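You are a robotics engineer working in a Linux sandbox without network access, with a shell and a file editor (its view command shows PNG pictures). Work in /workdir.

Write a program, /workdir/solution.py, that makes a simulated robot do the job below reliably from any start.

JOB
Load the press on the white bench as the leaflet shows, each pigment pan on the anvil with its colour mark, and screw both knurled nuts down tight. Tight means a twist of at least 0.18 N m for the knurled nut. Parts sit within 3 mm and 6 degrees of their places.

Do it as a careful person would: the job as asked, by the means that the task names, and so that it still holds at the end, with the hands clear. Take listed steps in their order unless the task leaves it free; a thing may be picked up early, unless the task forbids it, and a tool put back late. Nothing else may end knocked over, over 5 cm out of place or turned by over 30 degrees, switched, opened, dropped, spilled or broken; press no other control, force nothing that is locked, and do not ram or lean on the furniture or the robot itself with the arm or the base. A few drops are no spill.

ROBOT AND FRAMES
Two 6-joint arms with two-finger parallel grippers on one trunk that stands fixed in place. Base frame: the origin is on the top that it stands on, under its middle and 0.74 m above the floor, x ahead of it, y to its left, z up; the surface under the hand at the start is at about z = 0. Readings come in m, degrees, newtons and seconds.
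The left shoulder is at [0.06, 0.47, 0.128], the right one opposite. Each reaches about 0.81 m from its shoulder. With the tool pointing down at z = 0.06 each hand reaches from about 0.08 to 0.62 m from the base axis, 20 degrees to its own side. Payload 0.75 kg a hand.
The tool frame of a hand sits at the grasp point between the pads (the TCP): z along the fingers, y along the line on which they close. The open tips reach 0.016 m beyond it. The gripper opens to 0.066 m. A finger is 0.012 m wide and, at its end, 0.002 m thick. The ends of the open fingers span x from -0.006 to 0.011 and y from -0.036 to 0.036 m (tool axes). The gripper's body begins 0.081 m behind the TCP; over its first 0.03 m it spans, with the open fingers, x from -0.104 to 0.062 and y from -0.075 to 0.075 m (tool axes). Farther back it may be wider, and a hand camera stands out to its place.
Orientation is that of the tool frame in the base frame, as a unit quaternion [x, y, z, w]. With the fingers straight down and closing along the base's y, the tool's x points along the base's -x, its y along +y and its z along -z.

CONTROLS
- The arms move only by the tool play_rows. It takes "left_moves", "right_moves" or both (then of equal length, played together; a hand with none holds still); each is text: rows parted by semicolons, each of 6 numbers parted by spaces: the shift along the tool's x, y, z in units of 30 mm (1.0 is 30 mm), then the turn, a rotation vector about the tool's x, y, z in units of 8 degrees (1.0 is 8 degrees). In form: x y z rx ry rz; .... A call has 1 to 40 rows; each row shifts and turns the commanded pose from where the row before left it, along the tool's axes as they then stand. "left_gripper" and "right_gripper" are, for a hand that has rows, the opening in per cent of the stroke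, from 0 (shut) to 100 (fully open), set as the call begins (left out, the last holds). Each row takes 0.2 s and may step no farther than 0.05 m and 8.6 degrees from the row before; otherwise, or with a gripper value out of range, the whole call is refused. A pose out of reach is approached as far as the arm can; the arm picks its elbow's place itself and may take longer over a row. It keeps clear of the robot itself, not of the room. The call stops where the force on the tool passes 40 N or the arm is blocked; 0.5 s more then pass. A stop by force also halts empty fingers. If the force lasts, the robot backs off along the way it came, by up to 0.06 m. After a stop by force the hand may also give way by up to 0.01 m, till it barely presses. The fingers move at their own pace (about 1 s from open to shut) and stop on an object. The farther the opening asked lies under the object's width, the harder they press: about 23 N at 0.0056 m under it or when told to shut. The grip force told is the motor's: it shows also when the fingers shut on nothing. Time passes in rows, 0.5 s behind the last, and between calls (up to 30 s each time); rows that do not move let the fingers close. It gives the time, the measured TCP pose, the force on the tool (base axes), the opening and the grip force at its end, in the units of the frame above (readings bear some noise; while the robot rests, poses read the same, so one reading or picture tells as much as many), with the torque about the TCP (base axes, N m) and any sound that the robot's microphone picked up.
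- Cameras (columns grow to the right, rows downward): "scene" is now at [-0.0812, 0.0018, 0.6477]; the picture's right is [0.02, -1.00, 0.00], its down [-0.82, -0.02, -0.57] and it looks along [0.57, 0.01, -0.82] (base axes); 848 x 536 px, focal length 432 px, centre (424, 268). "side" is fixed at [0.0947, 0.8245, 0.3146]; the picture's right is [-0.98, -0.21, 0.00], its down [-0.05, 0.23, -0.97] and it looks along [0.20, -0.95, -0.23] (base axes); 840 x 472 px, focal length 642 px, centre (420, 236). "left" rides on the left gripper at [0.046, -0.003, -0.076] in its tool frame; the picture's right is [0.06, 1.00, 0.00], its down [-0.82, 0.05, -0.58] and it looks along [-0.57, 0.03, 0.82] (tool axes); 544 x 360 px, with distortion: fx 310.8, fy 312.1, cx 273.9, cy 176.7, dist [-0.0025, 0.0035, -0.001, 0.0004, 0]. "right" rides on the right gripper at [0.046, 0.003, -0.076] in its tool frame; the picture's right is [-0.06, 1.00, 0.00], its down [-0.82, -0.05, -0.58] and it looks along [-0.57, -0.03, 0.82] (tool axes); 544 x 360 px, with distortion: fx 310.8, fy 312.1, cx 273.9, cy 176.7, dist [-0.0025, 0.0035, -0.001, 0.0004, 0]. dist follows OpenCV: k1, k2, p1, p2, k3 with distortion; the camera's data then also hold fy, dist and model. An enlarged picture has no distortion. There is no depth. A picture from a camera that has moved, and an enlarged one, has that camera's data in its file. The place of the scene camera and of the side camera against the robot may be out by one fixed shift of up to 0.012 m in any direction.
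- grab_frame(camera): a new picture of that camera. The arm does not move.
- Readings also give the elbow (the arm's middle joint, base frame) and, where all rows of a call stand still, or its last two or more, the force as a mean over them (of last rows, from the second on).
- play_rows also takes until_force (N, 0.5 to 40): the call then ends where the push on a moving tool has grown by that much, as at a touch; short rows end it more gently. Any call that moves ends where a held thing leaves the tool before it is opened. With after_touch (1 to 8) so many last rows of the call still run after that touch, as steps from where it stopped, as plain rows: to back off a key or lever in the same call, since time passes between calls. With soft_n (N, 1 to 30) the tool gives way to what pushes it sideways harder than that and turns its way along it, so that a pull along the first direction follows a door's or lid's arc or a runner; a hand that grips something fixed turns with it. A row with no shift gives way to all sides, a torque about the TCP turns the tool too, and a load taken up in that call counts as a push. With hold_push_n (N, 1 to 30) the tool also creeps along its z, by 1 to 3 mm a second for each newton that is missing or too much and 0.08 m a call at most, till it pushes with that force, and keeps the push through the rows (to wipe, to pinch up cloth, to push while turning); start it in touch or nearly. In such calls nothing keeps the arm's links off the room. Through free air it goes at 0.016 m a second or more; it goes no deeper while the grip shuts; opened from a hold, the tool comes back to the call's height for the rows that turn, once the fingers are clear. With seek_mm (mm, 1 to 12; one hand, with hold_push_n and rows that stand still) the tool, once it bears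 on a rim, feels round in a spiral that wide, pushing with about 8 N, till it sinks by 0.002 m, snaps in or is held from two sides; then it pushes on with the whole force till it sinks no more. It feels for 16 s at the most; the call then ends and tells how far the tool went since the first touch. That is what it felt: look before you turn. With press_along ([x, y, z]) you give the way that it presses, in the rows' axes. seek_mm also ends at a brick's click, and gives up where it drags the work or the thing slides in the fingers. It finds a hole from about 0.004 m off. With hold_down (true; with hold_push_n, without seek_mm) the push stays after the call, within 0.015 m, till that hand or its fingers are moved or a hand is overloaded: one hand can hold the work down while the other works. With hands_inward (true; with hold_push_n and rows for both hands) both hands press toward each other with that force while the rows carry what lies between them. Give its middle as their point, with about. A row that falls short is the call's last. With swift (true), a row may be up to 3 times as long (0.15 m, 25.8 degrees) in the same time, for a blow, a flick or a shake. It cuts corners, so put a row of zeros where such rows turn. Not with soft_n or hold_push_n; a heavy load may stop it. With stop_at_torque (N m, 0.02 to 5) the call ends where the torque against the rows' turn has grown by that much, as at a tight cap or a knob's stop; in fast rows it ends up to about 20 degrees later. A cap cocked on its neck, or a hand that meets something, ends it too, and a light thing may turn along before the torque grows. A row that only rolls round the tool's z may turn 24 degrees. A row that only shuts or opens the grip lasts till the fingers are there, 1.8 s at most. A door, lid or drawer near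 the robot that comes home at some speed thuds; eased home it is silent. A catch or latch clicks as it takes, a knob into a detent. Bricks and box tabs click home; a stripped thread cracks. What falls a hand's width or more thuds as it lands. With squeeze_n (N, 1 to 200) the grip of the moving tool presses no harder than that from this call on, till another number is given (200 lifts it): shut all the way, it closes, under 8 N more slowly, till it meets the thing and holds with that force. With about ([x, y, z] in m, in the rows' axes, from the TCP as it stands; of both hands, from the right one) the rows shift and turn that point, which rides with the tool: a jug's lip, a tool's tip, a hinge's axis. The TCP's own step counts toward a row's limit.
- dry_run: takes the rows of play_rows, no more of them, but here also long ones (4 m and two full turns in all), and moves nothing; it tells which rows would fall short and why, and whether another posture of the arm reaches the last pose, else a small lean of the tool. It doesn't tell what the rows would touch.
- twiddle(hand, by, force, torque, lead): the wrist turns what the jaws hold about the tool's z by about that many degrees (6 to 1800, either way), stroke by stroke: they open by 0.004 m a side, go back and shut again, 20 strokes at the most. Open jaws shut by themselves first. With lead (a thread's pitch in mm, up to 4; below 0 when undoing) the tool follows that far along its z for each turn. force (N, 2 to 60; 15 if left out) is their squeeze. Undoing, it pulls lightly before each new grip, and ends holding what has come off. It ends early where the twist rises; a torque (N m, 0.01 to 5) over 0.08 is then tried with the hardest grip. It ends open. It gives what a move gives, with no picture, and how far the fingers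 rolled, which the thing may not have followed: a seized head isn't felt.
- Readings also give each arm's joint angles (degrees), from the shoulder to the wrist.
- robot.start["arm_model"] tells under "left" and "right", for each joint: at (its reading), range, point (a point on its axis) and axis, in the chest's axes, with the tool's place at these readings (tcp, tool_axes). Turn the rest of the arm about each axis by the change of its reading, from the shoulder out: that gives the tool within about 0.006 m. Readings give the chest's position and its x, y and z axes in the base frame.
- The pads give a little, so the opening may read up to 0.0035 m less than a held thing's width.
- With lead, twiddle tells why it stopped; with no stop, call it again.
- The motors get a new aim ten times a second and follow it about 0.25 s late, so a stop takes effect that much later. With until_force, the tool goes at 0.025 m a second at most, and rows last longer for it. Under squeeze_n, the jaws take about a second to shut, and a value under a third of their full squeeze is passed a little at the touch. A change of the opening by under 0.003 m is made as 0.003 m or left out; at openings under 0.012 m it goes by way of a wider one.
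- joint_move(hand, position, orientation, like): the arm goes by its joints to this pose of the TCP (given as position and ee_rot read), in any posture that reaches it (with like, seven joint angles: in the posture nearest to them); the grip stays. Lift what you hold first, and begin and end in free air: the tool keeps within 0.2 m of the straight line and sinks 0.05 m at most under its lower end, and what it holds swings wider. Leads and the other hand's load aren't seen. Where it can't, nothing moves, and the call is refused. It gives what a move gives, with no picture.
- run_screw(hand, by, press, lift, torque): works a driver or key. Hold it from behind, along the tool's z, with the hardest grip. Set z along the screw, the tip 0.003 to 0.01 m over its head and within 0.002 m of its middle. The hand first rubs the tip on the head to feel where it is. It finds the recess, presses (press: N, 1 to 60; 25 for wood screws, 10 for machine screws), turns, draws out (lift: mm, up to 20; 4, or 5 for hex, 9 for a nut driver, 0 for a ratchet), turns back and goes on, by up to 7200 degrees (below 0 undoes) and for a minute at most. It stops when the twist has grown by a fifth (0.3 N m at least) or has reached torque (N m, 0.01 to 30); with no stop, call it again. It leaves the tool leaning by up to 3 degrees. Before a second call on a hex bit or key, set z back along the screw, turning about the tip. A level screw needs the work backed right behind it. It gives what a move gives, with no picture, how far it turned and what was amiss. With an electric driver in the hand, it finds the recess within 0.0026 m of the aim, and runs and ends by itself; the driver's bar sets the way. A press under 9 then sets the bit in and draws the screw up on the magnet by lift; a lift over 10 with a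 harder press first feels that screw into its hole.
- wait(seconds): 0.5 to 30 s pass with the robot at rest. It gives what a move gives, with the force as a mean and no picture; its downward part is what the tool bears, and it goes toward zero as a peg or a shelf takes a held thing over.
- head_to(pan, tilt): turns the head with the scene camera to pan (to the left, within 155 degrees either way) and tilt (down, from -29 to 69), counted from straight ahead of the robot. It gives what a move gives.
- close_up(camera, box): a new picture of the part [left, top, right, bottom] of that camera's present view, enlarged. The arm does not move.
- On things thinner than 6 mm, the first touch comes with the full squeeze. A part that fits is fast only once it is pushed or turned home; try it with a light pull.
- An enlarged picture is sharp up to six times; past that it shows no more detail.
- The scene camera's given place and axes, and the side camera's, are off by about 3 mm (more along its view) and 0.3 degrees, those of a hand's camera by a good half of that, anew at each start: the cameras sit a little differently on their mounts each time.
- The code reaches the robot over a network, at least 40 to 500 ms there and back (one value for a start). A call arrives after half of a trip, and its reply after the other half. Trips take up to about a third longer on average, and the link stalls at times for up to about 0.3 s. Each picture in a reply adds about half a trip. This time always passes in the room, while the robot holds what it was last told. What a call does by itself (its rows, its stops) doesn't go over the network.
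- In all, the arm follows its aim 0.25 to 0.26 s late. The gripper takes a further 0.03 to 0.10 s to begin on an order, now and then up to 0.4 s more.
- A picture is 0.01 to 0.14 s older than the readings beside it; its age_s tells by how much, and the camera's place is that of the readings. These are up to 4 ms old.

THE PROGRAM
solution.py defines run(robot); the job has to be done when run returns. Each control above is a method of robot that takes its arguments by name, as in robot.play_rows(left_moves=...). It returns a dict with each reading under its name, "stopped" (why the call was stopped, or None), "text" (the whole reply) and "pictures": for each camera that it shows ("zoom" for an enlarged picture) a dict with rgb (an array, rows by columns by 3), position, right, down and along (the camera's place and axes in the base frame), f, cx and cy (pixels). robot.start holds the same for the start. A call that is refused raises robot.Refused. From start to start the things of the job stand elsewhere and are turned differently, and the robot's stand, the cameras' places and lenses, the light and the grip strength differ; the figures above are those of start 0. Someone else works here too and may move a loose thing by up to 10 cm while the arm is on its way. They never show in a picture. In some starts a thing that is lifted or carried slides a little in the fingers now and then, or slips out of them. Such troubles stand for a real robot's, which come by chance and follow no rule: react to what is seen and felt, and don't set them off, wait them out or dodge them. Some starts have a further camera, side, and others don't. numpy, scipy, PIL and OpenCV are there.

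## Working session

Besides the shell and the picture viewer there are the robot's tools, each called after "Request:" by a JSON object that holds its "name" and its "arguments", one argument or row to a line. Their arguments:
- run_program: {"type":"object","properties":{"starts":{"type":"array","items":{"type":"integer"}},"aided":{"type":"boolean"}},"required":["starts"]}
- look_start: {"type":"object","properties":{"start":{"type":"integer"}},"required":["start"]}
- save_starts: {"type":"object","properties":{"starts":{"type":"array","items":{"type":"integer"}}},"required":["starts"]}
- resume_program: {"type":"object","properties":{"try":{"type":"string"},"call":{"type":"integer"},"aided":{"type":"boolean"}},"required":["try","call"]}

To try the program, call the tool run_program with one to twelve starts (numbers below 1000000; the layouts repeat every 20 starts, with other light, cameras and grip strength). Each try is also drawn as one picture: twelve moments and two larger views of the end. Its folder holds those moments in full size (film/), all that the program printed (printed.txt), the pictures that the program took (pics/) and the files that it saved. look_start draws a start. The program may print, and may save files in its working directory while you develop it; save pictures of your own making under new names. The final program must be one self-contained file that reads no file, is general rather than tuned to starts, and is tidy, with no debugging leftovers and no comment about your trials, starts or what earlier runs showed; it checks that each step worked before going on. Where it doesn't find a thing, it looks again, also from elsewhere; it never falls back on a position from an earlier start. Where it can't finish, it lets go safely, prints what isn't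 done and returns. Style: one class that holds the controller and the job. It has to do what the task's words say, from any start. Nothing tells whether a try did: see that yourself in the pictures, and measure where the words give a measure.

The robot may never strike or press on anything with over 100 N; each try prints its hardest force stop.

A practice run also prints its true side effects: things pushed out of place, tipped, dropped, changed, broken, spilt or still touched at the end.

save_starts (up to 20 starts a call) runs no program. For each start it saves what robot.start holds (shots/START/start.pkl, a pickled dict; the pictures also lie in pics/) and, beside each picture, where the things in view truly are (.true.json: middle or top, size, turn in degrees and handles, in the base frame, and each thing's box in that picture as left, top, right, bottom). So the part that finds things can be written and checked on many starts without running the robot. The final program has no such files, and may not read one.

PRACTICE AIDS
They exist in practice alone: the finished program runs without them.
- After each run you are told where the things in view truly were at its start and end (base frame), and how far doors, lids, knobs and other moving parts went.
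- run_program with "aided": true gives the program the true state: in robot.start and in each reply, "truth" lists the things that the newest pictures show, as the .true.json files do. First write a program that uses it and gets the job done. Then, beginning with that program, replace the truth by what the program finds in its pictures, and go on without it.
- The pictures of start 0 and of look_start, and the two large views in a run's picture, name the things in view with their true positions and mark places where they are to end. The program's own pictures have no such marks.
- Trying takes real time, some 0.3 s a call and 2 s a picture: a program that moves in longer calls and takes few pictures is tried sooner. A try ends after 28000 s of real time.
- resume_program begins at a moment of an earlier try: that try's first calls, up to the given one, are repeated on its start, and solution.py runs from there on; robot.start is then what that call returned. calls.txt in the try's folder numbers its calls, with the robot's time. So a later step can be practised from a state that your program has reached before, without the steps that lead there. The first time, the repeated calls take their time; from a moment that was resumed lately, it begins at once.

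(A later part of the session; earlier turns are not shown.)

```bash
cd /workdir/dev; cat p3_vision.py; cat p2_shapes.py
```

```text
# ---------------------------------------------------------------- pictures

GAMMA = 2.2
PLAY = np.array([0.9, 0.9, 0.005, 0.12])  # of a piece in the press: along x and y, in yaw and in outline


def make_view(picture):
    """A picture with its lens, its stated pose and the channels, linear in light, in which edges are sought."""
    rgb = np.asarray(picture["rgb"], np.float32)
    light = 255 * (rgb / 255) ** GAMMA
    r, g, b = cv2.split(light)
    tint = norm(rgb - rgb.mean(2, keepdims=True), axis=2) * 1.5
    channels = cv2.merge([(r + g + b) / 3, (r - b) / 2, (2 * g - r - b) / 3.5, tint])
    level = 255 * (cv2.GaussianBlur(channels[..., 0], (0, 0), 1.5) / 255) ** (1 / GAMMA) + 2
    gain = cv2.merge([8 / np.sqrt(level) / (GAMMA * (level / 255) ** (GAMMA - 1))] * 3 + [8 / np.sqrt(level)])
    axes = np.array([picture["right"], picture["down"], picture["along"]], float).T
    return Record(rgb=rgb, channels=cv2.GaussianBlur(channels, (0, 0), 0.7), gain=gain, size=np.array(rgb.shape[1::-1]),
                  pose=rigid(Rotation.from_matrix(axes).as_matrix(), np.array(picture["position"]) * 1000),
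                  focal=np.array([picture["f"], picture.get("fy", picture["f"])], float),
                  centre=np.array([picture["cx"], picture["cy"]]) - 0.5,
                  lens=np.array(picture.get("dist", np.zeros(5)), float), free=np.ones(rgb.shape[:2], np.uint8))


def project(view, points):
    """Pixels of points in the camera's frame."""
    flat = np.clip(points[..., :2] / np.maximum(points[..., 2:], 1.0), -4, 4)
    x, y = flat[..., :1], flat[..., 1:]
    k1, k2, p1, p2, k3 = view.lens
    r = np.minimum(x * x + y * y, 1.5)
    flat = flat * (1 + r * (k1 + r * (k2 + r * k3))) + np.concatenate(
        [2 * p1 * x * y + p2 * (r + 2 * x * x), p1 * (r + 2 * y * y) + 2 * p2 * x * y], -1)
    return flat * view.focal + view.centre


def lookup(image, pixels):
    """Interpolated values of an image at a table of pixels."""
    pixels = np.asarray(pixels, np.float32)
    return cv2.remap(image, pixels[..., 0], pixels[..., 1], cv2.INTER_LINEAR, borderMode=cv2.BORDER_REPLICATE)


def in_sight(view, pixels):
    inside = (pixels > 2).all(-1) & (pixels < view.size - 3).all(-1)
    cells = np.clip(np.round(pixels), 0, view.size - 1).astype(int)
    return inside & (view.free[cells[..., 1], cells[..., 0]] > 0)


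def mask_fingers(view, tool, opening):
    """Marks the pixels that the fingers cover; tool is their frame as the camera sees it."""
    for side in (-1, 1):
        for hull in FINGER_HULLS:
            pixels = project(view, apply(tool, on_finger(hull, side, opening)))
            cv2.fillConvexPoly(view.free, cv2.convexHull(np.round(pixels).astype(np.int32)), 0)
    rim = int(view.focal[0] * 0.006) + 2
    view.free = cv2.erode(view.free, cv2.getStructuringElement(cv2.MORPH_ELLIPSE, (2 * rim + 1, 2 * rim + 1)))


def shown(body, edges, pose, covers):
    """The edge samples that neither the shape itself nor its covers hide from the camera."""
    keep = ~hidden(edges[:, :3], inv(pose)[:3, 3], body.solids, -0.2)
    for other, other_pose in covers:
        back = inv(other_pose)
        keep &= ~hidden(apply(back @ pose, edges[:, :3]), back[:3, 3], other.solids, 0.6)
    return edges[keep]


def traced(view, body, pose, covers=()):
    """The edge samples of a shape that should show, with their pixels and outward normals."""
    edges = shown(body, edges_seen_from(body, inv(pose)[:3, 3]), pose, covers)
    points = apply(pose, edges[:, :3])
    pixels = project(view, points)
    keep = (points[:, 2] > 15) & in_sight(view, pixels)
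    edges, points, pixels = edges[keep], points[keep], pixels[keep]
    tangent = project(view, points + 0.05 * edges[:, 3:6] @ pose[:3, :3].T) - pixels
    outward = project(view, points + 0.05 * edges[:, 6:9] @ pose[:3, :3].T) - pixels
    normals = np.c_[-tangent[:, 1], tangent[:, 0]] / (norm(tangent, axis=1, keepdims=True) + 1e-9)
    normals *= np.where((normals * outward).sum(1, keepdims=True) < 0, -1, 1)
    return Record(points=edges[:, :3], pixels=pixels, normals=normals, kinds=edges[:, 9].astype(int),
                  weights=edges[:, 10], pieces=edges[:, 12], depth=np.median(points[:, 2]) if len(points) else 1.0)


def contrast(change, kind):
    """Strength of an edge of the given kind from the channels' change in the outward direction."""
    if kind == ANY:
        return norm(change[..., :3], axis=-1)
    channel, sign = {BRIGHT: (0, -1), DARK: (0, 1), TINT: (3, -1), PALE: (3, 1)}[kind]
    return np.maximum(sign * change[..., channel], 0)


def edge_candidates(view, trace, reach):
    """Offsets and strengths of the four best edges along each sample's normal."""
    offsets = np.arange(-reach - 1, reach + 1.01, 0.5)
    across = trace.normals[:, ::-1] * (-1, 1)
    ray = trace.pixels[:, None] + offsets[:, None] * trace.normals[:, None]
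    profile = sum(lookup(view.channels, ray + k * across[:, None]) for k in (-1.5, 0, 1.5)) / 3
    change, offsets = profile[:, 2:] - profile[:, :-2], offsets[1:-1]
    strength, weighted = np.zeros((2,) + change.shape[:2])
    gain = lookup(view.gain, ray[:, 1:-1])
    for kind in set(trace.kinds):
        rows = trace.kinds == kind
        strength[rows], weighted[rows] = contrast(change[rows], kind), contrast(change[rows] * gain[rows], kind)
    before, middle, after = strength[:, :-2], strength[:, 1:-1], strength[:, 2:]
    peak = (middle >= before) & (middle > after) & in_sight(view, ray[:, 2:-2])
    place = offsets[1:-1] + 0.25 * (before - after) / np.minimum(before - 2 * middle + after, -1e-6)
    middle = np.where(peak, weighted[:, 1:-1], 0)
    best = np.argsort(-middle, axis=1)[:, :4]
    return np.take_along_axis(place, best, 1), np.take_along_axis(middle, best, 1)


def refine(view, body, start, prior, covariance, covers=(), blur=1.5):
    """Fits a shape to the edges, held loosely to the prior pose.

    Further unknowns let all edges lie a bit outward, and each loose piece shift, turn and swell by its play.
    """
    pieces = np.arange(body.edges[:, 12].max()) + 1
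    pose, width, extras = start, None, np.zeros(1 + len(PLAY) * len(pieces))
    stiffness = np.diag(np.r_[np.zeros(7), np.tile(PLAY, len(pieces)) ** -2])
    stiffness[:6, :6] = inv(covariance)
    for _ in range(12):
        trace = traced(view, body, pose, covers)
        seen = trace.weights.sum()
        if seen < 10:
            return Record(pose=pose, information=np.zeros((6, 6)), score=0.0, seen=seen, surprise=0.0)
        scale = view.focal[0] / trace.depth
        finest = np.hypot(0.8, body.rough * scale)
        last = width is not None and width <= 1.02 * finest
        width = max(finest, blur * scale if width is None else width * 0.62)
        points = apply(pose, trace.points)
        pull = trace.normals * view.focal / points[:, 2:]
        pull = np.c_[pull, -(pull * points[:, :2]).sum(1) / points[:, 2]] @ pose[:3, :3]
        pull = np.c_[pull, np.cross(trace.points, pull), np.full(len(pull), scale)]
        jacobian = np.hstack([pull] + [pull[:, (0, 1, 5, 6)] * (trace.pieces == k)[:, None] for k in pieces])
        trace.pixels += trace.normals * (jacobian[:, 6:] @ extras)[:, None]
        offsets, strengths = edge_candidates(view, trace, np.ceil(2.5 * width + 1))
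        presence = strengths ** 2 / (strengths ** 2 + 2.7 ** 2)
        noise = np.hypot(0.2, 0.04 * scale) * np.sqrt(max(1.0, seen / 16)) * max(1.0, width / 2.5)
        stiffness[6, 6] = np.hypot(0.3 / scale, 0.04) ** -2
        step, away = np.zeros(len(stiffness)), np.r_[step_of(inv(prior) @ pose), extras]
        for _ in range(4):
            misses = offsets - (jacobian @ step)[:, None]
            votes = presence * np.sqrt(strengths / (strengths + 12)) * np.exp(-0.5 * (misses / width) ** 2)
            votes *= (trace.weights * np.sqrt(votes.max(1)) / (votes.sum(1) + 0.03))[:, None]
            normal = jacobian.T @ (jacobian * votes.sum(1)[:, None]) / noise ** 2
            step += np.linalg.solve(normal + stiffness,
                                    jacobian.T @ (votes * misses).sum(1) / noise ** 2 - stiffness @ (away + step))
        pose, extras = pose @ nudge(step[:6]), extras + step[6:]
        if last:
            break
    information = normal[:6, :6] - normal[:6, 6:] @ np.linalg.solve((normal + stiffness)[6:, 6:], normal[6:, :6])
    support = presence * (strengths / (strengths + 12)) ** 0.15 * np.exp(-0.5 * (misses / width) ** 2)
    away = np.r_[step_of(inv(prior) @ pose), 0, extras[1:]]
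    return Record(pose=pose, information=information, score=trace.weights @ support.max(1) / seen, seen=seen,
                  surprise=away @ stiffness @ away)


def voter(view, plane, cell, half, rim):
    """A function that gives the support of edge samples for each shift, in cells, along a plane."""
    steps = np.arange(-half - rim, half + rim + 1) * cell
    grid = np.stack(np.meshgrid(steps, steps, [0.0]), -1)[:, :, 0]
    blur = 0.5 * cell * view.focal[0] / max(norm(plane[:3, 3]), 60)
    smooth, gains = cv2.GaussianBlur(view.channels, (0, 0), blur), 1 / cv2.GaussianBlur(1 / view.gain, (0, 0), 2 * blur)

    @cache
    def slopes(level):
        points = apply(plane, grid + (0, 0, level))
        pixels = project(view, points)
        flat, visible = lookup(smooth, pixels), in_sight(view, pixels) & (points[..., 2] > 15)
        gain = lookup(gains, pixels) * visible[..., None]
        return [cv2.Sobel(flat, -1, *axis, scale=0.125) * gain for axis in ((1, 0), (0, 1))]

    @cache
    def support(level, kind, sector):
        (gx, gy), a, b = slopes(level), cos(sector * np.pi / 12), sin(sector * np.pi / 12)
        strength = np.maximum(contrast(a * gx + b * gy, kind) - 0.7 * contrast(a * gy - b * gx, ANY), 0)
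        return strength / (strength + 6)

    def vote(points, outward, kinds, weights):
        votes = np.zeros((2 * half + 1, 2 * half + 1), np.float32)
        cells = np.clip(np.round(points[:, :2] / cell).astype(int) + rim, 0, 2 * rim)
        sectors = np.round(np.arctan2(outward[:, 1], outward[:, 0]) * 12 / np.pi).astype(int)
        for (x, y), sector, (level, kind, weight) in zip(cells, sectors, np.c_[points[:, 2], kinds, weights].tolist()):
            layer = support(round(level), int(kind), sector % (12 if kind == ANY else 24))
            votes += weight * layer[y:y + len(votes), x:x + len(votes)]
        return cv2.GaussianBlur(votes, (0, 0), 0.7) - 0.6 * cv2.GaussianBlur(votes, (0, 0), 4)

    return vote


def peaks_of(votes, count):
    peaks = np.argwhere((votes >= cv2.dilate(votes, np.ones((7, 7)))) & (votes > 0))
    return peaks[np.argsort(-votes[tuple(peaks.T)])[:count]]


def search(view, body, pose, radius, turns, count, covers=()):
    """The best supported poses of a shape that is slid and turned in its own plane, with their support."""
    cell = (1.0 if body.round else 1.6) * (1.0 if radius < 60 else 1.4)
    half = int(radius / cell) + 1
    vote = voter(view, pose, cell, half, int(body.radius / cell) + 2)
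    edges = shown(body, level_edges(body, inv(pose)[:3, 3]), pose, covers)
    edges = edges[::max(1, len(edges) // 110)]
    best, best_turn = np.zeros((2, 2 * half + 1, 2 * half + 1), np.float32)
    for turn in turns:
        spin = standing(yaw=turn)
        votes = vote(apply(spin, edges[:, :3]), apply(spin, edges[:, 6:9]), edges[:, 9], edges[:, 10])
        best_turn[votes > best] = turn
        best = np.maximum(best, votes)
    return [(best[y, x], pose @ standing((x - half) * cell, (y - half) * cell, 0, best_turn[y, x]))
            for y, x in peaks_of(best, count)]


def rummage(view, body, poses, radius, count):
    """The best supported places of a shape that is slid across the picture from any of these poses on one ray."""
    cell, origin = 1.0 if body.round else 1.6, np.mean([pose[:3, 3] for pose in poses], 0)
    half, found = int(radius / cell) + 1, []
    vote = voter(view, rigid(None, origin), cell, half, int(1.5 * np.hypot(body.radius, body.height) / cell))
    for pose in poses:
        trace = traced(view, body, pose)
        points = np.pad((trace.pixels - project(view, origin)) * origin[2] / view.focal, ((0, 0), (0, 1)))
        votes = vote(points, trace.normals, trace.kinds, trace.weights / np.sqrt(trace.weights.sum() + 1))
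        found += [(votes[y, x], shifted(pose, np.r_[x - half, y - half, 0] * cell * pose[2, 3] / origin[2]))
                  for y, x in peaks_of(votes, count)]
    return sorted(found, key=lambda item: -item[0])


def fit(view, body, pose, covariance, covers=()):
    """Pose of a shape in the camera's frame, given a guess and its covariance."""
    sigma = np.sqrt(np.diag(covariance))
    starts = []
    if not body.solids:
        starts = [pose @ standing(*np.multiply(way, sigma[:3])) for way in product((-1, 1), repeat=3)]
    elif sigma[:2].max() > 0.8:
        turns = (0,) if body.round or sigma[5] < 0.01 else np.linspace(-2, 2, 7) * sigma[5]
        radius = 3.5 * sigma[:2].max() + 2
        for rise in (0,) if sigma[2] < 2.0 else (-1.5, 0, 1.5):
            starts += search(view, body, pose @ standing(z=rise * sigma[2]), radius, turns, 2, covers)
        starts = [start for _, start in sorted(starts, key=lambda item: -item[0])[:4]]
        if body.round and pose[2, 3] > 50 and pose[:3, 2] @ pose[:3, 3] > -0.6 * norm(pose[:3, 3]):
            starts += [start for _, start in rummage(view, body, [pose], 3.5 * sigma[:3].max() + 2, 2)]
    blur = 1.0 if body.round else 1.5
    fits = [refine(view, body, start, pose, covariance, covers, blur) for start in [pose] + starts]
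    best = max(fits, key=lambda f: f.score * f.seen ** 0.5 * np.exp(-f.surprise / 120))
    again = refine(view, body, best.pose, pose, covariance, covers, 0.5)
    return again if again.score > 0.97 * best.score else best


def is_on_bench(point):
    return -120 < point[0] < 560 and abs(point[1]) < 590 - 0.3 * max(point[0] - 380, 0) and -20 < point[2] < 120


def changes(view, earlier, count):
    """The points on the bench where a picture differs most from an earlier one that was taken alike."""
    rgb, before = view.rgb / view.rgb.mean(), earlier.rgb / earlier.rgb.mean()
    beyond = np.maximum(rgb - cv2.dilate(before, None), cv2.erode(before, None) - rgb).max(2)
    pixels = peaks_of(cv2.GaussianBlur(np.clip(beyond - 0.04, 0, 0.25), (0, 0), 4) - 0.02, 4 * count)[:, ::-1]
    rays = np.c_[(pixels - view.centre) / view.focal, np.ones(len(pixels))] @ view.pose[:3, :3].T
    points = view.pose[:3, 3] + rays * (20 - view.pose[2, 3]) / rays[:, 2:]
    return list(filter(is_on_bench, points))[:count]


def ridges(view, points):
    """Which of these points, given in the camera's frame, lie on a strong edge in the picture."""
    pixels = project(view, points)[None]
    slopes = [lookup(view.channels, pixels + way) - lookup(view.channels, pixels - way) for way in np.eye(2) / 2]
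    strength = norm((slopes * lookup(view.gain, pixels))[:, 0, :, :3], axis=(0, 2))
    return (strength > 4) & in_sight(view, pixels[0])


def attitudes(body, heading):
    """The ways in which a part may lie about its middle after a fall."""
    if body.round:
        slants = [(0, 0), *product(range(0, 360, 60), (25,))]
        slants += product(range(0, 360, 15), (90, 106) if body.height > body.radius else ())
    else:
        slants = product(np.degrees(heading) + np.arange(-40, 41, 2.5), (0, 12, -12, 24, -24))
    return [slanting((0, 0, 0), *np.radians(slant)) @ standing(z=-body.height / 2) for slant in slants]


def doubt(view, body, pose):
    """Covariance of what blur, glare and the coarse shape add to a fitted pose."""
    distance = norm(pose[:3, 3]) + 1
    blur = 0.3 * distance / view.focal[0] + 0.02
    share = blur / min(body.radius, 40)
    ray = np.r_[pose[:3, 3] @ pose[:3, :3], 0, 0, 0]
    tilt = (200 if body.round else 50) * share
    return spread(0.6 * blur, 0.6 * blur, tilt, 30 * share) + np.outer(ray, ray) * (1.6 * share) ** 2


def colour_at(view, pose, points):
    """Median colour of some points of a shape as a share of the bench's white, and how much their brightness varies."""
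    white = np.percentile(view.rgb[::3, ::3], 85, axis=(0, 1))
    rgb = lookup(view.rgb, project(view, apply(pose, points))[None])[0]
    low, middle, high = np.percentile(rgb.sum(1), (10, 50, 90))
    return np.median(rgb, 0) / white, (high - low) / (middle + 30)


def is_coloured(view, pose, points):
    """Whether a fair share of some points of a shape show a strong colour."""
    rgb = lookup(view.rgb, project(view, apply(pose, points))[None])[0]
    return np.mean(np.ptp(rgb, axis=1) > 0.36 * (rgb.max(1) + 25)) > 0.25


def hue_of(colour):
    r, g, b = colour
    return np.arctan2(np.sqrt(3) * (g - b), 2 * r - g - b)


def shades(colour, mottle):
    """The descriptions that suit a colour; its mottle may be unknown."""
    strong = colour.max() > 1.45 * colour.min() + 0.04
    plain, mottled = (True, True) if mottle is None else (mottle < 0.33, mottle >= 0.33)
    suits = {"tinted": strong and plain, "brass": strong and mottled and colour[2] < 0.5 * colour[1],
             "light": not strong and plain and colour.mean() > 0.3, "dark": not strong and colour.mean() < 0.36}
    return [name for name in suits if suits[name]]

# ---------------------------------------------------------------- shapes
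# A shape has edges and round walls to be matched in pictures, and solids that hide things or can be hit.
# An edge sample is a row: point, tangent, outward direction, kind of contrast, weight as a part of
# the outline, weight on the near side (where an upper edge only parts two faces of one colour), and
# the number of the loose piece that it belongs to, if any.
# A wall is: x of its axis, lower and upper end, radius, number of samples, kind of contrast.

ANY, BRIGHT, DARK, TINT, PALE = range(5)
ANVILS, POSTS = (-48.0, 0.0, 48.0), (-86.0, 86.0)
BASE_TOP, ANVIL_TOP, SHOULDER_TOP, THREAD_END, POST_TOP, MARK_Y = 14.0, 22.0, 48.0, 70.0, 92.0, -28.0


def samples(points, tangents, outward, kind, weight):
    count = len(points)
    parts = [np.broadcast_to(np.array(a, float), (count, 3)) for a in (points, tangents, outward)]
    return np.hstack(parts + [np.tile(np.r_[kind, np.broadcast_to(weight, 2), 0], (count, 1))])


def ring(x, z, radius, count, kind=ANY, weight=1.0):
    angle = (np.arange(count) + 0.5) * 2 * np.pi / count
    out = np.c_[np.cos(angle), np.sin(angle), 0 * angle]
    return samples([x, 0, z] + radius * out, np.cross([0, 0, 1], out), out, kind, weight)


def line(start, end, count, outward, kind=ANY, weight=1.0):
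    start, end = np.array(start, float), np.array(end, float)
    along = (np.arange(count)[:, None] + 1) / (count + 1)
    return samples(start + along * (end - start), (end - start) / norm(end - start), outward, kind, weight)


def outline(x, y, z, half, counts, kind=ANY, weight=1.0):
    a, b = half
    return np.vstack([line((x - a, y + s * b, z), (x + a, y + s * b, z), counts[0], (0, s, 0), kind, weight)
                      for s in (-1, 1)]
                     + [line((x + s * a, y - b, z), (x + s * a, y + b, z), counts[1], (s, 0, 0), kind, weight)
                        for s in (-1, 1)])


def solid(x, low, high, size, holes=()):
    """An upright cylinder (size is a radius) or a box (size is two half widths), with bores."""
    return Record(x=x, low=low, high=high, size=size, holes=holes)


def shape(edges, walls, solids, height, radius, round_=True, rough=0.09, clear=1.0):
    """rough is how far the true edges may stray from these, clear how well they show."""
    return Record(edges=np.vstack(edges), walls=walls, solids=solids, height=height, radius=radius, round=round_,
                  rough=rough, clear=clear)


def press_shape():
    edges = [outline(0, 0, BASE_TOP - 0.3, (104.8, 35.8), (36, 12), DARK, (1, 0.3)),
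             outline(0, 0, 2.3, (104.8, 35.8), (18, 6), DARK, 0.3)]
    walls, solids = [], [solid(0, 2.3, BASE_TOP - 0.3, (104.8, 35.8))]
    for x in ANVILS:
        edges += [ring(x, ANVIL_TOP - 0.3, 12.9, 32, BRIGHT),
                  outline(x, MARK_Y, BASE_TOP, (14.05, 5.1), (8, 4), TINT)]
        solids.append(solid(x, BASE_TOP, ANVIL_TOP - 0.3, 12.9))
    for x in POSTS:
        edges += [ring(x, SHOULDER_TOP - 0.1, 7.95, 16, ANY, 0.6), ring(x, POST_TOP, 2.9, 10, ANY, 0.6)]
        walls += [(x, BASE_TOP + 4, SHOULDER_TOP, 8.0, 7, ANY), (x, SHOULDER_TOP, POST_TOP - 1.5, 3.93, 16, ANY)]
        solids += [solid(x, BASE_TOP, SHOULDER_TOP - 0.1, 8.0), solid(x, SHOULDER_TOP, POST_TOP - 0.8, 3.93)]
    return shape(edges, walls, solids, POST_TOP, 111.0, False)


def plate_shape():
    edges = [outline(0, 0, 6, (100, 18), (50, 8), TINT, (1, 0.25)), outline(0, 0, 0, (100, 18), (50, 8), TINT, 0.75)]
    edges += [ring(x, 6, 6.8, 24) for x in ANVILS]
    edges += [ring(x, 18, r, 16) for x in POSTS for r in (9.5, 4.6)]
    solids = [solid(0, 0, 6, (100, 18), [(x, 6.8) for x in ANVILS] + [(x, 4.6) for x in POSTS])]
    solids += [solid(x, 6, 18, 9.5, [(x, 4.6)]) for x in POSTS]
    return shape(edges, [(x, 6, 18, 9.5, 2, ANY) for x in POSTS], solids, 18.0, 102.0, False)


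def bar_shape(kind=ANY):
    """kind is the contrast that is asked of every other sample along the bar's sides."""
    edges = [outline(0, 0, 9.9, (99.9, 11.9), (50, 10), ANY, (1, 0.25)),
             outline(0, 0, 0.2, (100, 12), (50, 10), ANY, 0.75)]
    for level in edges:
        level[:100:2, 9] = kind
    edges += [ring(x, 9.9, 4.75, 24) for x in POSTS]
    return shape(edges, [], [solid(0, 0.2, 9.9, (100, 12), [(x, 4.75) for x in POSTS])], 10.0, 101.0, False)


SHAPES = {
    "press": press_shape(),
    "pan": shape([ring(0, 4, 12.2, 64, TINT), ring(0, 4, 13.0, 40, BRIGHT, 0.5)], [],
                 [solid(0, 0.5, 4, 13.0)], 4.0, 13.0),
    "collar": shape([ring(0, 21.4, 19, 56), ring(0, 22, 15.45, 36, ANY, 0.5), ring(0, 20.2, 13.6, 48),
                     ring(0, 0.5, 19, 32, ANY, 0.3), ring(0, 1.8, 13.6, 24, ANY, 0.3)],
                    [(0, 1, 21, 19, 2, ANY)], [solid(0, 1.8, 20.2, 19, [(0, 13.6)])], 22.0, 19.0),
    "tile": shape([ring(0, 6.1, 12.5, 64, ANY, (1, 0)), ring(0, 0.9, 12.5, 64), ring(0, 7, 11.6, 48, ANY, 0.4)], [],
                  [solid(0, 0.9, 6.1, 12.5)], 7.0, 12.5),
    "plunger": shape([ring(0, 7.7, 12.6, 48), ring(0, 0.5, 12.6, 36, ANY, 0.7), ring(0, 33, 4.0, 20),
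                      ring(0, 30.2, 6.1, 20, ANY, 0.5)], [(0, 10, 30, 6.0, 10, ANY)],
                     [solid(0, 0.5, 7.7, 12.5), solid(0, 7.7, 30.4, 6.0)], 33.0, 12.5),
    "plate": plate_shape(),
    "bar": bar_shape(),
    "nut": shape([ring(0, 15, 13.55, 56, ANY, (1, 0.4)), ring(0, 15, 4.3, 32), ring(0, 5.5, 14.1, 48, ANY, 0.8)],
                 [(0, 6, 14, 14.1, 2, ANY)], [solid(0, 5.5, 14.2, 14.1, [(0, 4.3)]), solid(0, 0, 5.5, 7.6, [(0, 4.3)])],
                 15.0, 14.4, rough=0.25),
}
# Over the coloured guide plate the bar's edges are told from the plate's by their paleness.
SEATED_SHAPES = dict(SHAPES, bar=bar_shape(PALE))
# On its side a part is known by its whole outline, and a plunger is told from its shadow by its colour.
FALLEN_SHAPES = dict(
    SHAPES,
    collar=shape([ring(0, z, radius, 48) for z, radius in ((0, 15.45), (0.6, 19), (21.4, 19), (22, 15.45))],
                 [(0, 1, 21, 19, 20, ANY)], SHAPES["collar"].solids, 22.0, 19.0, clear=0.8),
    nut=shape([SHAPES["nut"].edges, ring(0, 0.3, 7.5, 32)], [(0, 6, 14, 14.1, 16, ANY), (0, 0, 5, 7.5, 8, ANY)],
              SHAPES["nut"].solids, 15.0, 14.4, rough=0.25),
    plunger=shape([ring(0, 7.7, 12.6, 36, ANY, 0.7), ring(0, 0.5, 12.6, 36, ANY, 0.7), ring(0, 33, 4.0, 12, TINT),
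                   ring(0, 30.2, 6.1, 12, ANY, 0.5)], [(0, 10, 30, 6.0, 14, TINT), (0, 0, 8, 12.5, 6, TINT)],
                  SHAPES["plunger"].solids, 33.0, 12.5),
)
UPTURNED_SHAPES = {
    "pan": shape([ring(0, 3.8, 13, 64), ring(0, 0.2, 13, 32, ANY, 0.4)], [], SHAPES["pan"].solids, 4.0, 13.0),
    "nut": shape([ring(0, 15, 8, 40), ring(0, 15, 4.3, 32), ring(0, 9, 13.55, 56, ANY, (1, 0.4)), ring(0, 1, 14, 40)],
                 [], [solid(0, 1, 8.8, 14), solid(0, 8.8, 15, 8, [(0, 4.3)])], 15.0, 14.4, rough=0.25),
}


def joined(body, other, x, z):
    """A shape with another one standing on it as a loose piece, less the rims of its close-fitting holes."""
    edges = other.edges * np.r_[np.ones(10), 0.6, 0.6, 0] + np.r_[x, 0, z, np.zeros(9), body.edges[:, 12].max() + 1]
    edges = edges[distance_to(edges[:, :3], [s for s in body.solids if s.high > z + 3]) > 1.2]
    solids = [solid(x + s.x, z + s.low, z + s.high, s.size, [(x + at, r) for at, r in s.holes]) for s in other.solids]
    return shape([body.edges, edges], body.walls, body.solids + solids, body.height, body.radius, False)


def level_edges(body, eye):
    """The fixed edges of a shape, with the weights that they have from this side."""
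    edges = body.edges.copy()
    near = ((eye - edges[:, :3]) * edges[:, 6:9]).sum(1) > 0
    edges[near, 10] = edges[near, 11]
    return edges[edges[:, 10] > 0]


def edges_seen_from(body, eye):
    """The fixed edges of a shape and the outlines of its round walls."""
    edges = [level_edges(body, eye)]
    for x, low, high, radius, count, kind in body.walls:
        towards = np.arctan2(eye[1], eye[0] - x)
        opening = np.arccos(min(1.0, radius / np.hypot(eye[0] - x, eye[1])))
        for angle in (towards - opening, towards + opening):
            out = np.array([np.cos(angle), np.sin(angle), 0])
            edges.append(line([x, 0, low] + radius * out, [x, 0, high] + radius * out, count, out, kind))
    return np.vstack(edges)


def flank(body, eye):
    """Points on that side of a round part which faces the eye."""
    _, low, high, radius, *_ = body.walls[0]
    return [(*(radius * eye[:2] / norm(eye[:2])), z) for z in np.linspace(low, high, 9)]


def hidden(points, eye, solids, slack):
    """Which points lie behind the solids, these being grown by slack."""
    ray = eye - points
    ray[np.abs(ray) < 1e-9] = 1e-9

    def slab(axis, low, high):
        a, b = (low - points[:, axis]) / ray[:, axis], (high - points[:, axis]) / ray[:, axis]
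        return np.minimum(a, b), np.maximum(a, b)

    def tube(x, radius):
        start = points[:, :2] - (x, 0)
        a, b = (ray[:, :2] ** 2).sum(1), (start * ray[:, :2]).sum(1)
        square = b * b - a * ((start ** 2).sum(1) - radius ** 2)
        root = np.sqrt(np.maximum(square, 0))
        return np.where(square > 0, (-b - root) / a, 9), np.where(square > 0, (root - b) / a, -9)

    result = np.zeros(len(points), bool)
    for part in solids:
        spans = [slab(2, part.low - slack, part.high + slack)]
        if np.isscalar(part.size):
            spans.append(tube(part.x, part.size + slack))
        else:
            a, b = np.add(part.size, slack)
            spans += [slab(0, part.x - a, part.x + a), slab(1, -b, b)]
        enter = np.maximum(np.max([s[0] for s in spans], 0), 0)
        leave = np.minimum(np.min([s[1] for s in spans], 0), 1)
        behind = leave > enter
        for x, radius in part.holes:
            a, b = tube(x, radius - slack)
            behind &= (a > enter) | (b < leave)
        result |= behind
    return result


def distance_to(points, solids):
    """Distance from points to the nearest of the solids; bores count as filled."""
    best = np.full(points.shape[:-1], np.inf)
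    for part in solids:
        x, y = points[..., 0] - part.x, points[..., 1]
        gaps = [np.maximum(part.low - points[..., 2], points[..., 2] - part.high)]
        if np.isscalar(part.size):
            gaps.append(np.hypot(x, y) - part.size)
        else:
            gaps += [np.abs(x) - part.size[0], np.abs(y) - part.size[1]]
        gaps = np.array(gaps)
        best = np.minimum(best, norm(np.maximum(gaps, 0), axis=0) + np.minimum(gaps.max(0), 0))
    return best


# The finger on the side of +y in the tool frame, y counted from its pad.
TIP_NEAR, TIP_FAR, TIP_Z = 8.4, -1.6, 16.3
TIP_MIDDLE = (TIP_NEAR + TIP_FAR) / 2
FINGER_EDGES = (((TIP_NEAR, 0.1, TIP_Z - 0.1), (TIP_FAR, 0.1, TIP_Z + 0.1), 10, (0, -1, 0)),
                ((TIP_FAR, 0.1, TIP_Z + 0.1), (-9.1, 0.1, -30.1), 24, (0, -1, 0)),
                ((TIP_NEAR, 1.5, TIP_Z - 0.1), (14.8, 15.2, -15.1), 24, (1, 1, 1)))
FINGER_HULLS = (((TIP_NEAR, 0, TIP_Z), (TIP_NEAR, 1.5, TIP_Z), (TIP_FAR, 0, TIP_Z), (19.5, 25, -38), (19.5, 0, -38),
                 (-19, 3.6, -55), (-19, 45, -55), (19.5, 45, -55)),
                ((20, 0, -36), (20, 30, -36), (28, 0, -47), (28, 34, -47), (28, 0, -58), (28, 34, -58),
                 (0, 4, -58), (0, 34, -58)))


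def on_finger(points, side, opening):
    return (np.array(points, float) + (0, opening / 2, 0)) * (1, side, 1)


def fingers_shape(opening):
    edges = [line(on_finger(a, side, opening), on_finger(b, side, opening), count, np.multiply(out, (1, side, 1)), DARK)
             for side in (-1, 1) for a, b, count, out in FINGER_EDGES]
    return shape(edges, [], [], TIP_Z, 40, False)
```

```bash
cd /workdir/dev; cat debug.py; cat res.sh build.sh; cat drop.py lose.py; cat sm.py
```

```text
import time, pickle, traceback, os
np.set_printoptions(precision=1, suppress=True, linewidth=200)
OBS = []
LOG = open('log.txt', 'w')
def dg(s): return np.r_[s[:3], np.degrees(s[3:])]
class Counting:
    def __init__(s, r): s.r = r; s.n = 0; s.t = 0; s.start = r.start; s.Refused = r.Refused
    def __getattr__(s, k):
        def f(**a):
            s.n += 1; x = getattr(s.r, k)(**a); s.t = x.get('time_s', s.t); s.last = x
            extra = [q for q in x if not any(w in q for w in ('_position', '_ee_rot', '_force', '_torque', '_grip_width', '_joint', '_elbow', 'chest', 'head pan', 'joints allow', 'time_s', 'text', 'pictures', 'stopped', 'taken', 'truth', 'mean force', 'times; it has', 'stops so far'))]
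            if x.get('stopped') and 'torque grew' not in x['stopped'] or extra: L('!!', k, x.get('stopped'), {q: x[q] for q in extra})
            return x
        return f
def L(*a): print('%d/%.0f' % (R.n, R.t), *a, file=LOG, flush=True)
_fit = fit
def fit(*a):
    global LASTFIT
    LASTFIT = _fit(*a); return LASTFIT
class Debug(PressLoader):
    pic = None
    def flush(s):
        if s.pic is not None: cv2.imwrite('o%04d.jpg' % s.pic[0], s.pic[2][..., ::-1]); s.pic = None
    def observe(s, camera, view, frame, body, covers=(), demands=EXPECTED):
        guess, _, cov = s.relation(camera, frame)
        ok = super().observe(camera, view, frame, body, covers, demands); f = LASTFIT
        name = lambda b: next((k for k in SHAPES if SHAPES[k] is b or SEATED_SHAPES[k] is b), 'press' if b.solids else 'fingers')
        arm = camera.parent
        OBS.append(dict(n=R.n, loaded=len(STEPS) - len(s.steps), arm=arm and arm.name, reading=arm and arm.reading, world=s.where(frame), kind=name(body), guess=guess, cov=cov, covers=[(name(b), p) for b, p in covers], tool=inv(camera.pose) if arm else None, opening=arm and arm.opening, pose=f.pose, score=f.score, ok=ok, held=bool(arm) and arm.held is frame))
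        if s.pic is None or s.pic[1] is not view:
            s.flush(); im = np.clip((view.rgb / 255) ** 0.75 * 255, 0, 255).astype(np.uint8); s.pic = (R.n, view, cv2.resize(im, None, fx=1.5, fy=1.5, interpolation=cv2.INTER_CUBIC))
        for u in (traced(view, body, f.pose, covers).pixels + .5) * 1.5 - .5:
            cv2.circle(s.pic[2], (int(u[0] * 16), int(u[1] * 16)), 13, (0, 255, 255) if ok else (255, 0, 0), -1, cv2.LINE_AA, 4)
        if f.seen >= 10: L('   see', getattr(frame, 'kind', 'fingers'), 'ok' if ok else 'NO', '%.2f/%d/%.0f%s' % (f.score, f.seen, f.surprise, 'z' if view.focal[0] > 450 else ''), dg(step_of(inv(guess) @ f.pose)), 'sd', dg(np.sqrt(np.diag(cov))))
        return ok
    def move(s, arm, poses, opening=None, **o):
        r = super().move(arm, poses, opening, **o)
        L('      mv', len(poses), 'z%.1f' % poses[-1][2, 3], 'miss', dg(s.miss(arm, poses[-1])), 'bias', dg(arm.bias), 'F', np.array(R.last[arm.name + '_force']), 'w%.1f' % arm.opening, 'post', posture(arm.links, arm.reading).round())
        return r
    def play(s, arm, commands, *a, **k):
        r = super().play(arm, commands, *a, **k)
        if len(commands) <= 3: L('      pl', arm.pose[:3, 3], 'F', np.array(R.last[arm.name + '_force']), 'w%.1f' % arm.opening)
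        return r
    def approach(s, arm, goal, *a):
        super().approach(arm, goal, *a)
        L('      ap', 'z%.1f' % goal[2, 3], 'miss', dg(s.miss(arm, goal)), 'bias', dg(arm.bias), 'F', np.array(R.last[arm.name + '_force']), 'w%.1f' % arm.opening, 'post', posture(arm.links, arm.reading).round())
    def look(s, arm, thing):
        L('  look', thing.kind)
        super().look(arm, thing); L('  err', dg(twist_between(arm.reading, arm.pose)))
    def measure_held(s, arm):
        r = super().measure_held(arm); L('  held' if r else 'NOTE held unseen', dg(step_of(arm.held.pose @ holding(arm.held.part.grip, 0)))); return r
    def plan(s, thing, slot):
        t = time.time(); p = super().plan(thing, slot)
        if p.cost == np.inf: L('NOTE no plan'); return p
        L('PLAN', thing.kind, slot, p.arm.name, 'cost %.1f' % p.cost, 'lean %.0f' % np.degrees(np.arctan2(p.grip[0, 2], -p.grip[2, 2])), 'rest', None if p.rest is None else p.rest[:2, 3], '%.1fs' % (time.time() - t)); return p
    def stroke_plan(s, nut):
        p = super().stroke_plan(nut); L('PLAN strokes', p.arm.name, 'cost %.1f' % p.cost, 'lean %.0f' % np.degrees(np.arcsin(p.grip[0, 2])), 'turn %.0f' % np.degrees(p.yaws[0] - p.yaws[-1])); return p
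    def sweep(s, arm, poses, *a, **k):
        ok = super().sweep(arm, poses, *a, **k); r = R.last; s.peak = arm.twist
        L('  sweep', dg(s.miss(arm, poses[-1])), 'F', np.array(r[arm.name + '_force']), 'T %.2f' % arm.twist, 'w%.1f' % arm.opening, ok); return ok
    def stroke(s, nut, plan, drag, firm):
        p = s.where(nut)[:3, 3]; r = super().stroke(nut, plan, drag, firm); L('  stroke from', p, 'drag', drag[:2], 'z %.1f' % s.nut_heights[nut.slot], firm, r); return r
    def is_down(s, arm, nut):
        z = s.nut_heights[nut.slot]; r = super().is_down(arm, nut); L('SEATED down', r, nut.pose[:3, 3], 'counted %.1f' % z, 'T %.2f' % s.peak); return r
    def inspect(s, thing):
        r = super().inspect(thing); L('NOTE lies', thing.kind, thing.pose[:3, 3].round(), 'tilt %.0f' % tilt_of(thing.pose), 'on press', (inv(s.press.pose) @ thing.pose)[:2, 3].round(), thing.grounded, 'UPTURNED' * thing.upturned); return r
    def adopt(s, kind, x):
        if s.surveys > 1: L('NOTE adopt', kind, '%.2f' % x.score, 'fallen' * x.fallen)
        super().adopt(kind, x)
    def retreat(s, setback):
        L('SETBACK', setback); super().retreat(setback)
    def prepare(s):
        if 'RESUME' not in globals(): super().prepare()
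    def is_seated(s, arm, thing, slot):
        r = super().is_seated(arm, thing, slot); L('SEATED', thing.kind, r, thing.pose[:3, 3] - (slot, 0, thing.part.seat), 'tilt %.1f' % tilt_of(thing.pose)); return r
    def survey(s):
        L('SURVEY'); old = list(s.things)
        try: super().survey()
        finally: L('found' if not old else 'NOTE found', [(t.kind, s.where(t)[:3, 3].round().astype(int).tolist(), round(tilt_of(t.pose))) for t in s.things if not any(t is o for o in old)])
    def install(s, kind, slot):
        s.flush(); L('STEP', kind, slot)
        if s.bench: s.save()
        return super().install(kind, slot)
    def save(s):
            keep = [a.wide for a in s.arms], s.bench.view, s.untouched
            def slim(v): return Record(**{**v.__dict__, 'rgb': v.rgb.astype(np.uint8), 'channels': None, 'gain': None})
            for a in s.arms: a.wide = slim(a.wide)
            s.bench.view = slim(s.bench.view); s.untouched = slim(s.untouched)
            pickle.dump({k: v for k, v in s.__dict__.items() if k not in ('robot', 'pic')}, open('state%04d.pkl' % R.n, 'wb'))
            for a, w in zip(s.arms, keep[0]): a.wide = w
            s.bench.view, s.untouched = keep[1:]
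def wrap(name):
    def f(s, *a, **k):
        L(' ' + name, *[x for x in a if isinstance(x, (int, float, str))])
        r = getattr(PressLoader, name)(s, *a, **k)
        if isinstance(r, (int, float)): L(' ' + name, '-> %.1f' % r)
        return r
    setattr(Debug, name, f)
for _n in WRAP if 'WRAP' in globals() else 'pick put_down sight insert slide_down settle lower tighten travel set_grip'.split(): wrap(_n)
def run(robot):
    global R
    R = Counting(robot); d = Debug.__new__(Debug) if 'RESUME' in globals() else Debug(R); d.robot = R
    try:
        if 'RESUME' in globals():
            d.__dict__.update(pickle.load(open(RESUME, 'rb'))); d.bench.view.rgb = d.bench.view.rgb.astype(np.float32)
            d.bench.white = np.percentile(d.bench.view.rgb, 75, axis=(0, 1))
            if 'HOOK' in globals(): HOOK(d)
            d.shapes['press'] = SHAPES['press']
            for k, x in STEPS[:len(STEPS) - len(d.steps)]:
                if k not in ('tile', 'nut', 'tighten'): d.shapes['press'] = joined(d.shapes['press'], SHAPES[k], x, PARTS[k].seat)
            for k in SHAPES:
                if k != 'press': d.shapes[k] = SHAPES[k]
            for t in d.things: t.body, t.part = d.shapes[t.kind], PARTS[t.kind]
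            d.nut_heights = {x: z for x, z in d.nut_heights.items() if ('nut', x) not in d.steps}
            d.__dict__.setdefault('snags', np.zeros((0, 3))); d.__dict__.setdefault('lost', {}); d.__dict__.setdefault('refuted', []); d.__dict__.setdefault('suspects', [])
            if 'untouched' not in d.__dict__:
                import glob; d0 = pickle.load(open(sorted(glob.glob(RESUME[:-8] + '*.pkl'))[0], 'rb')); d.untouched = d0['bench'].view
            d.untouched.rgb = d.untouched.rgb.astype(np.float32)
            for t in d.things: t.__dict__.setdefault('upturned', False); t.__dict__.setdefault('origin', None); t.__dict__.setdefault('rest', None); t.__dict__.setdefault('stray', False); t.__dict__.setdefault('grounded', True); t.__dict__.setdefault('sighted', t.pose); t.__dict__.setdefault('anvil', min(d.marks, key=lambda x: abs(wrapped(d.marks[x] - t.__dict__.get('hue', 0)))))
            R.n = int(RESUME[-8:-4])
        d.work()
    finally: d.flush(); L('END'); pickle.dump(OBS, open('obs.pkl', 'wb'))
#!/bin/sh
# res.sh RUN CALL [extra.py]
cd /workdir/dev; echo "RESUME = '/workdir/runs/$1/state$(printf %04d $2).pkl'" > /tmp/extra.py; [ -n "$3" ] && cat $3 >> /tmp/extra.py; ./build.sh debug /tmp/extra.py
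#!/bin/sh
# build.sh final | debug [extra.py]
cd /workdir/dev
if [ "$1" = final ]; then cat p[0-9]_*.py > ../solution.py; else cat p[0-9]_*.py debug.py $2 > ../solution.py; fi
python3 -m py_compile ../solution.py && rm -rf ../__pycache__

import random
_play = Debug.play
def play(s, arm, commands, opening=None, **o):
    key = len(s.steps); st = s.__dict__.setdefault('drops', {})
    if arm.held and arm.held.kind in DROP and opening is None:
        if key not in st: st[key] = random.Random(hash((key, round(float(s.press.pose[0, 3]))))).randint(*DROP_ROWS)
        k = st[key]
        if k >= 0:
            if k < len(commands) - 2:
                st[key] = -1
                if k: _play(s, arm, commands[:k], None, **o)
                p = s.where(arm.held)
                L('NOTE drop', arm.held.kind, p[:3, 3].round(), 'on press', (inv(s.press.pose) @ p)[:2, 3].round())
                _play(s, arm, commands[k:k + 2], arm.opening + 14)
                _play(s, arm, [raised(arm.reading, 15), raised(arm.reading, 30)] + [raised(arm.reading, 30)] * 2)
                _play(s, arm, [arm.command] * 5, 0)
                arm.command, arm.bias = arm.reading, np.zeros(6)
                return False
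            st[key] = max(k - len(commands), 0)
    return _play(s, arm, commands, opening, **o)
Debug.play = play
_install = Debug.install
def install(s, kind, slot):
    bad = s.__dict__.setdefault('bad', set())
    if kind == 'tighten' or (slot in bad and kind != 'plate' and kind != 'bar'): s.steps.pop(0); return
    try: _install(s, kind, slot)
    except Setback as e:
        L('NOTE GAVE UP', e); bad.add(slot); s.lost.clear()
        if kind in ('plate', 'bar') or any(a.held for a in s.arms): raise
        s.steps.pop(0)
Debug.install = install

def HOOK(d):
    d.note(R.start)
    for a in d.arms: a.command, a.bias, a.parked = a.reading, np.zeros(6), False
    t = min((t for t in d.things if t.kind == LOSE[0]), key=lambda t: norm(t.pose[:2, 3] - LOSE[1]))
    d.forget(t); d.lost[t.kind] = t.pose; d.steps = d.steps[:LOSE[2]]
    global STEPS
    STEPS = STEPS[:STEPS.index(d.steps[0]) + LOSE[2]]
import sys,re
# compact summary of a log: sm.py rundir [from to regex]
def tidy(l): return re.sub(r' +',' ',l).replace('[ ','[').replace(' ]',']')
if len(sys.argv)>2 and sys.argv[2].isdigit():
    L=open(sys.argv[1]+'/log.txt').read().splitlines()
    a,b=int(sys.argv[2]),int(sys.argv[3]); pat=sys.argv[4] if len(sys.argv)>4 else '.'
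    for l in L:
        if 'None {\'stops so far' not in l and a<=int(l.split('/')[0])<=b and re.search(pat,l): print(tidy(l)[:170])
else:
  for run in sys.argv[1:]:
    print('==',run); o=''
    for l in map(tidy,open(run+'/log.txt').read().splitlines()):
        if 'None {\'stops so far' in l: continue
        w=l.split(); n=w[0].split('/')[0]
        if w[1]=='STEP': o+='\n'*(w[2:4] in (['collar','-48.0'],['tile','-48.0'],['plunger','-48.0'],['plate','0.0'],['nut','-86.0'],['nut','86.0']))+' | %s %s'%(n,w[2])
        elif w[1]=='PLAN' and w[2]=='strokes': o+=' %s%s/%s'%(w[3][0],w[7],w[9])
        elif w[1]=='PLAN': o+=' %s%s'%(w[4][0],w[8])+(' REST' if w[10]!='None' else '')
        elif w[1]=='SEATED': o+=' '+('' if w[3]=='True' else 'NOT ')+' '.join(w[4:]).replace('tilt ','t')
        elif re.search(r'SETBACK|!!|NOTE|END',l): o+='\n    '+l[:150]+'\n   '
    print(re.sub(r'\n +\n','\n',o))
```

```bash
cd /workdir/dev; for n in 21 25; do echo == $n; grep -n "!!" ../runs/063_start$n/log.txt | grep -v "out of reach" | cut -c1-220 | head -8; done; python3 sm.py ../runs/063_start21 190 260 'NOTE|SETBACK|STEP|SEATED|SURVEY|PLAN' | head -40; ls ../runs/063_start21 | grep state | head -30
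```

```text
== 21
77:33/101 !! play_rows None {'heard': 'thud'}
323:143/372 !! play_rows None {'heard': 'thud'}
607:292/755 !! play_rows None {'heard': 'thud'}
913:453/1186 !! play_rows None {'heard': 'thud'}
1017:507/1324 !! play_rows None {'heard': 'thud'}
1301:651/1694 !! play_rows None {'heard': 'thud'}
1424:704/1865 !! play_rows stopped in row 9 (right hand): the force on the tool passed its limit at 43 N (the readings are from after the stop); the commanded pose is now the measured one {}
1502:745/1980 !! play_rows stopped in row 7 (right hand): the held thing left the tool; the commanded pose is now the measured one {}
== 25
192:96/226 !! play_rows stopped in row 8 (left hand): the force on the tool passed its limit at 45 N (the readings are from after the stop); the commanded pose is now the measured one {}
509:257/629 !! play_rows None {'heard': 'thud'}
614:306/730 !! play_rows None {'heard': 'thud'}
723:360/847 !! play_rows None {'heard': 'thud'}
771:384/906 !! play_rows stopped in row 7 (left hand): the held thing left the tool; the commanded pose is now the measured one {}
1237:616/1565 !! play_rows None {'heard': 'thud'}
1614:802/2050 !! play_rows None {'heard': 'thud'}
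1730:855/2166 !! play_rows None {'heard': 'thud'}
192/492 SEATED pan True [0.7 0. -0.] tilt 0.2
192/492 STEP collar -48.0
192/492 PLAN collar -48.0 left cost 2.0 lean 16 rest None 1.0s
204/534 NOTE drop collar [218. -62. 144.] on press [-74. 9.]
208/544 SETBACK the collar has slipped out of the fingers
209/546 SURVEY
222/569 NOTE adopt collar 0.62 fallen
222/569 NOTE found [('collar', [264, -15, 4], 1)]
226/586 NOTE lies collar [266. -15. -1.] tilt 0 on press [-43. 69.] True 
226/586 PLAN collar -48.0 right cost 1.1 lean -8 rest None 0.7s
state0078.pkl
state0132.pkl
state0192.pkl
state0261.pkl
state0282.pkl
state0367.pkl
state0439.pkl
state0495.pkl
state0578.pkl
state0640.pkl
state0792.pkl
state0851.pkl
state0946.pkl
state1166.pkl
state1235.pkl
```

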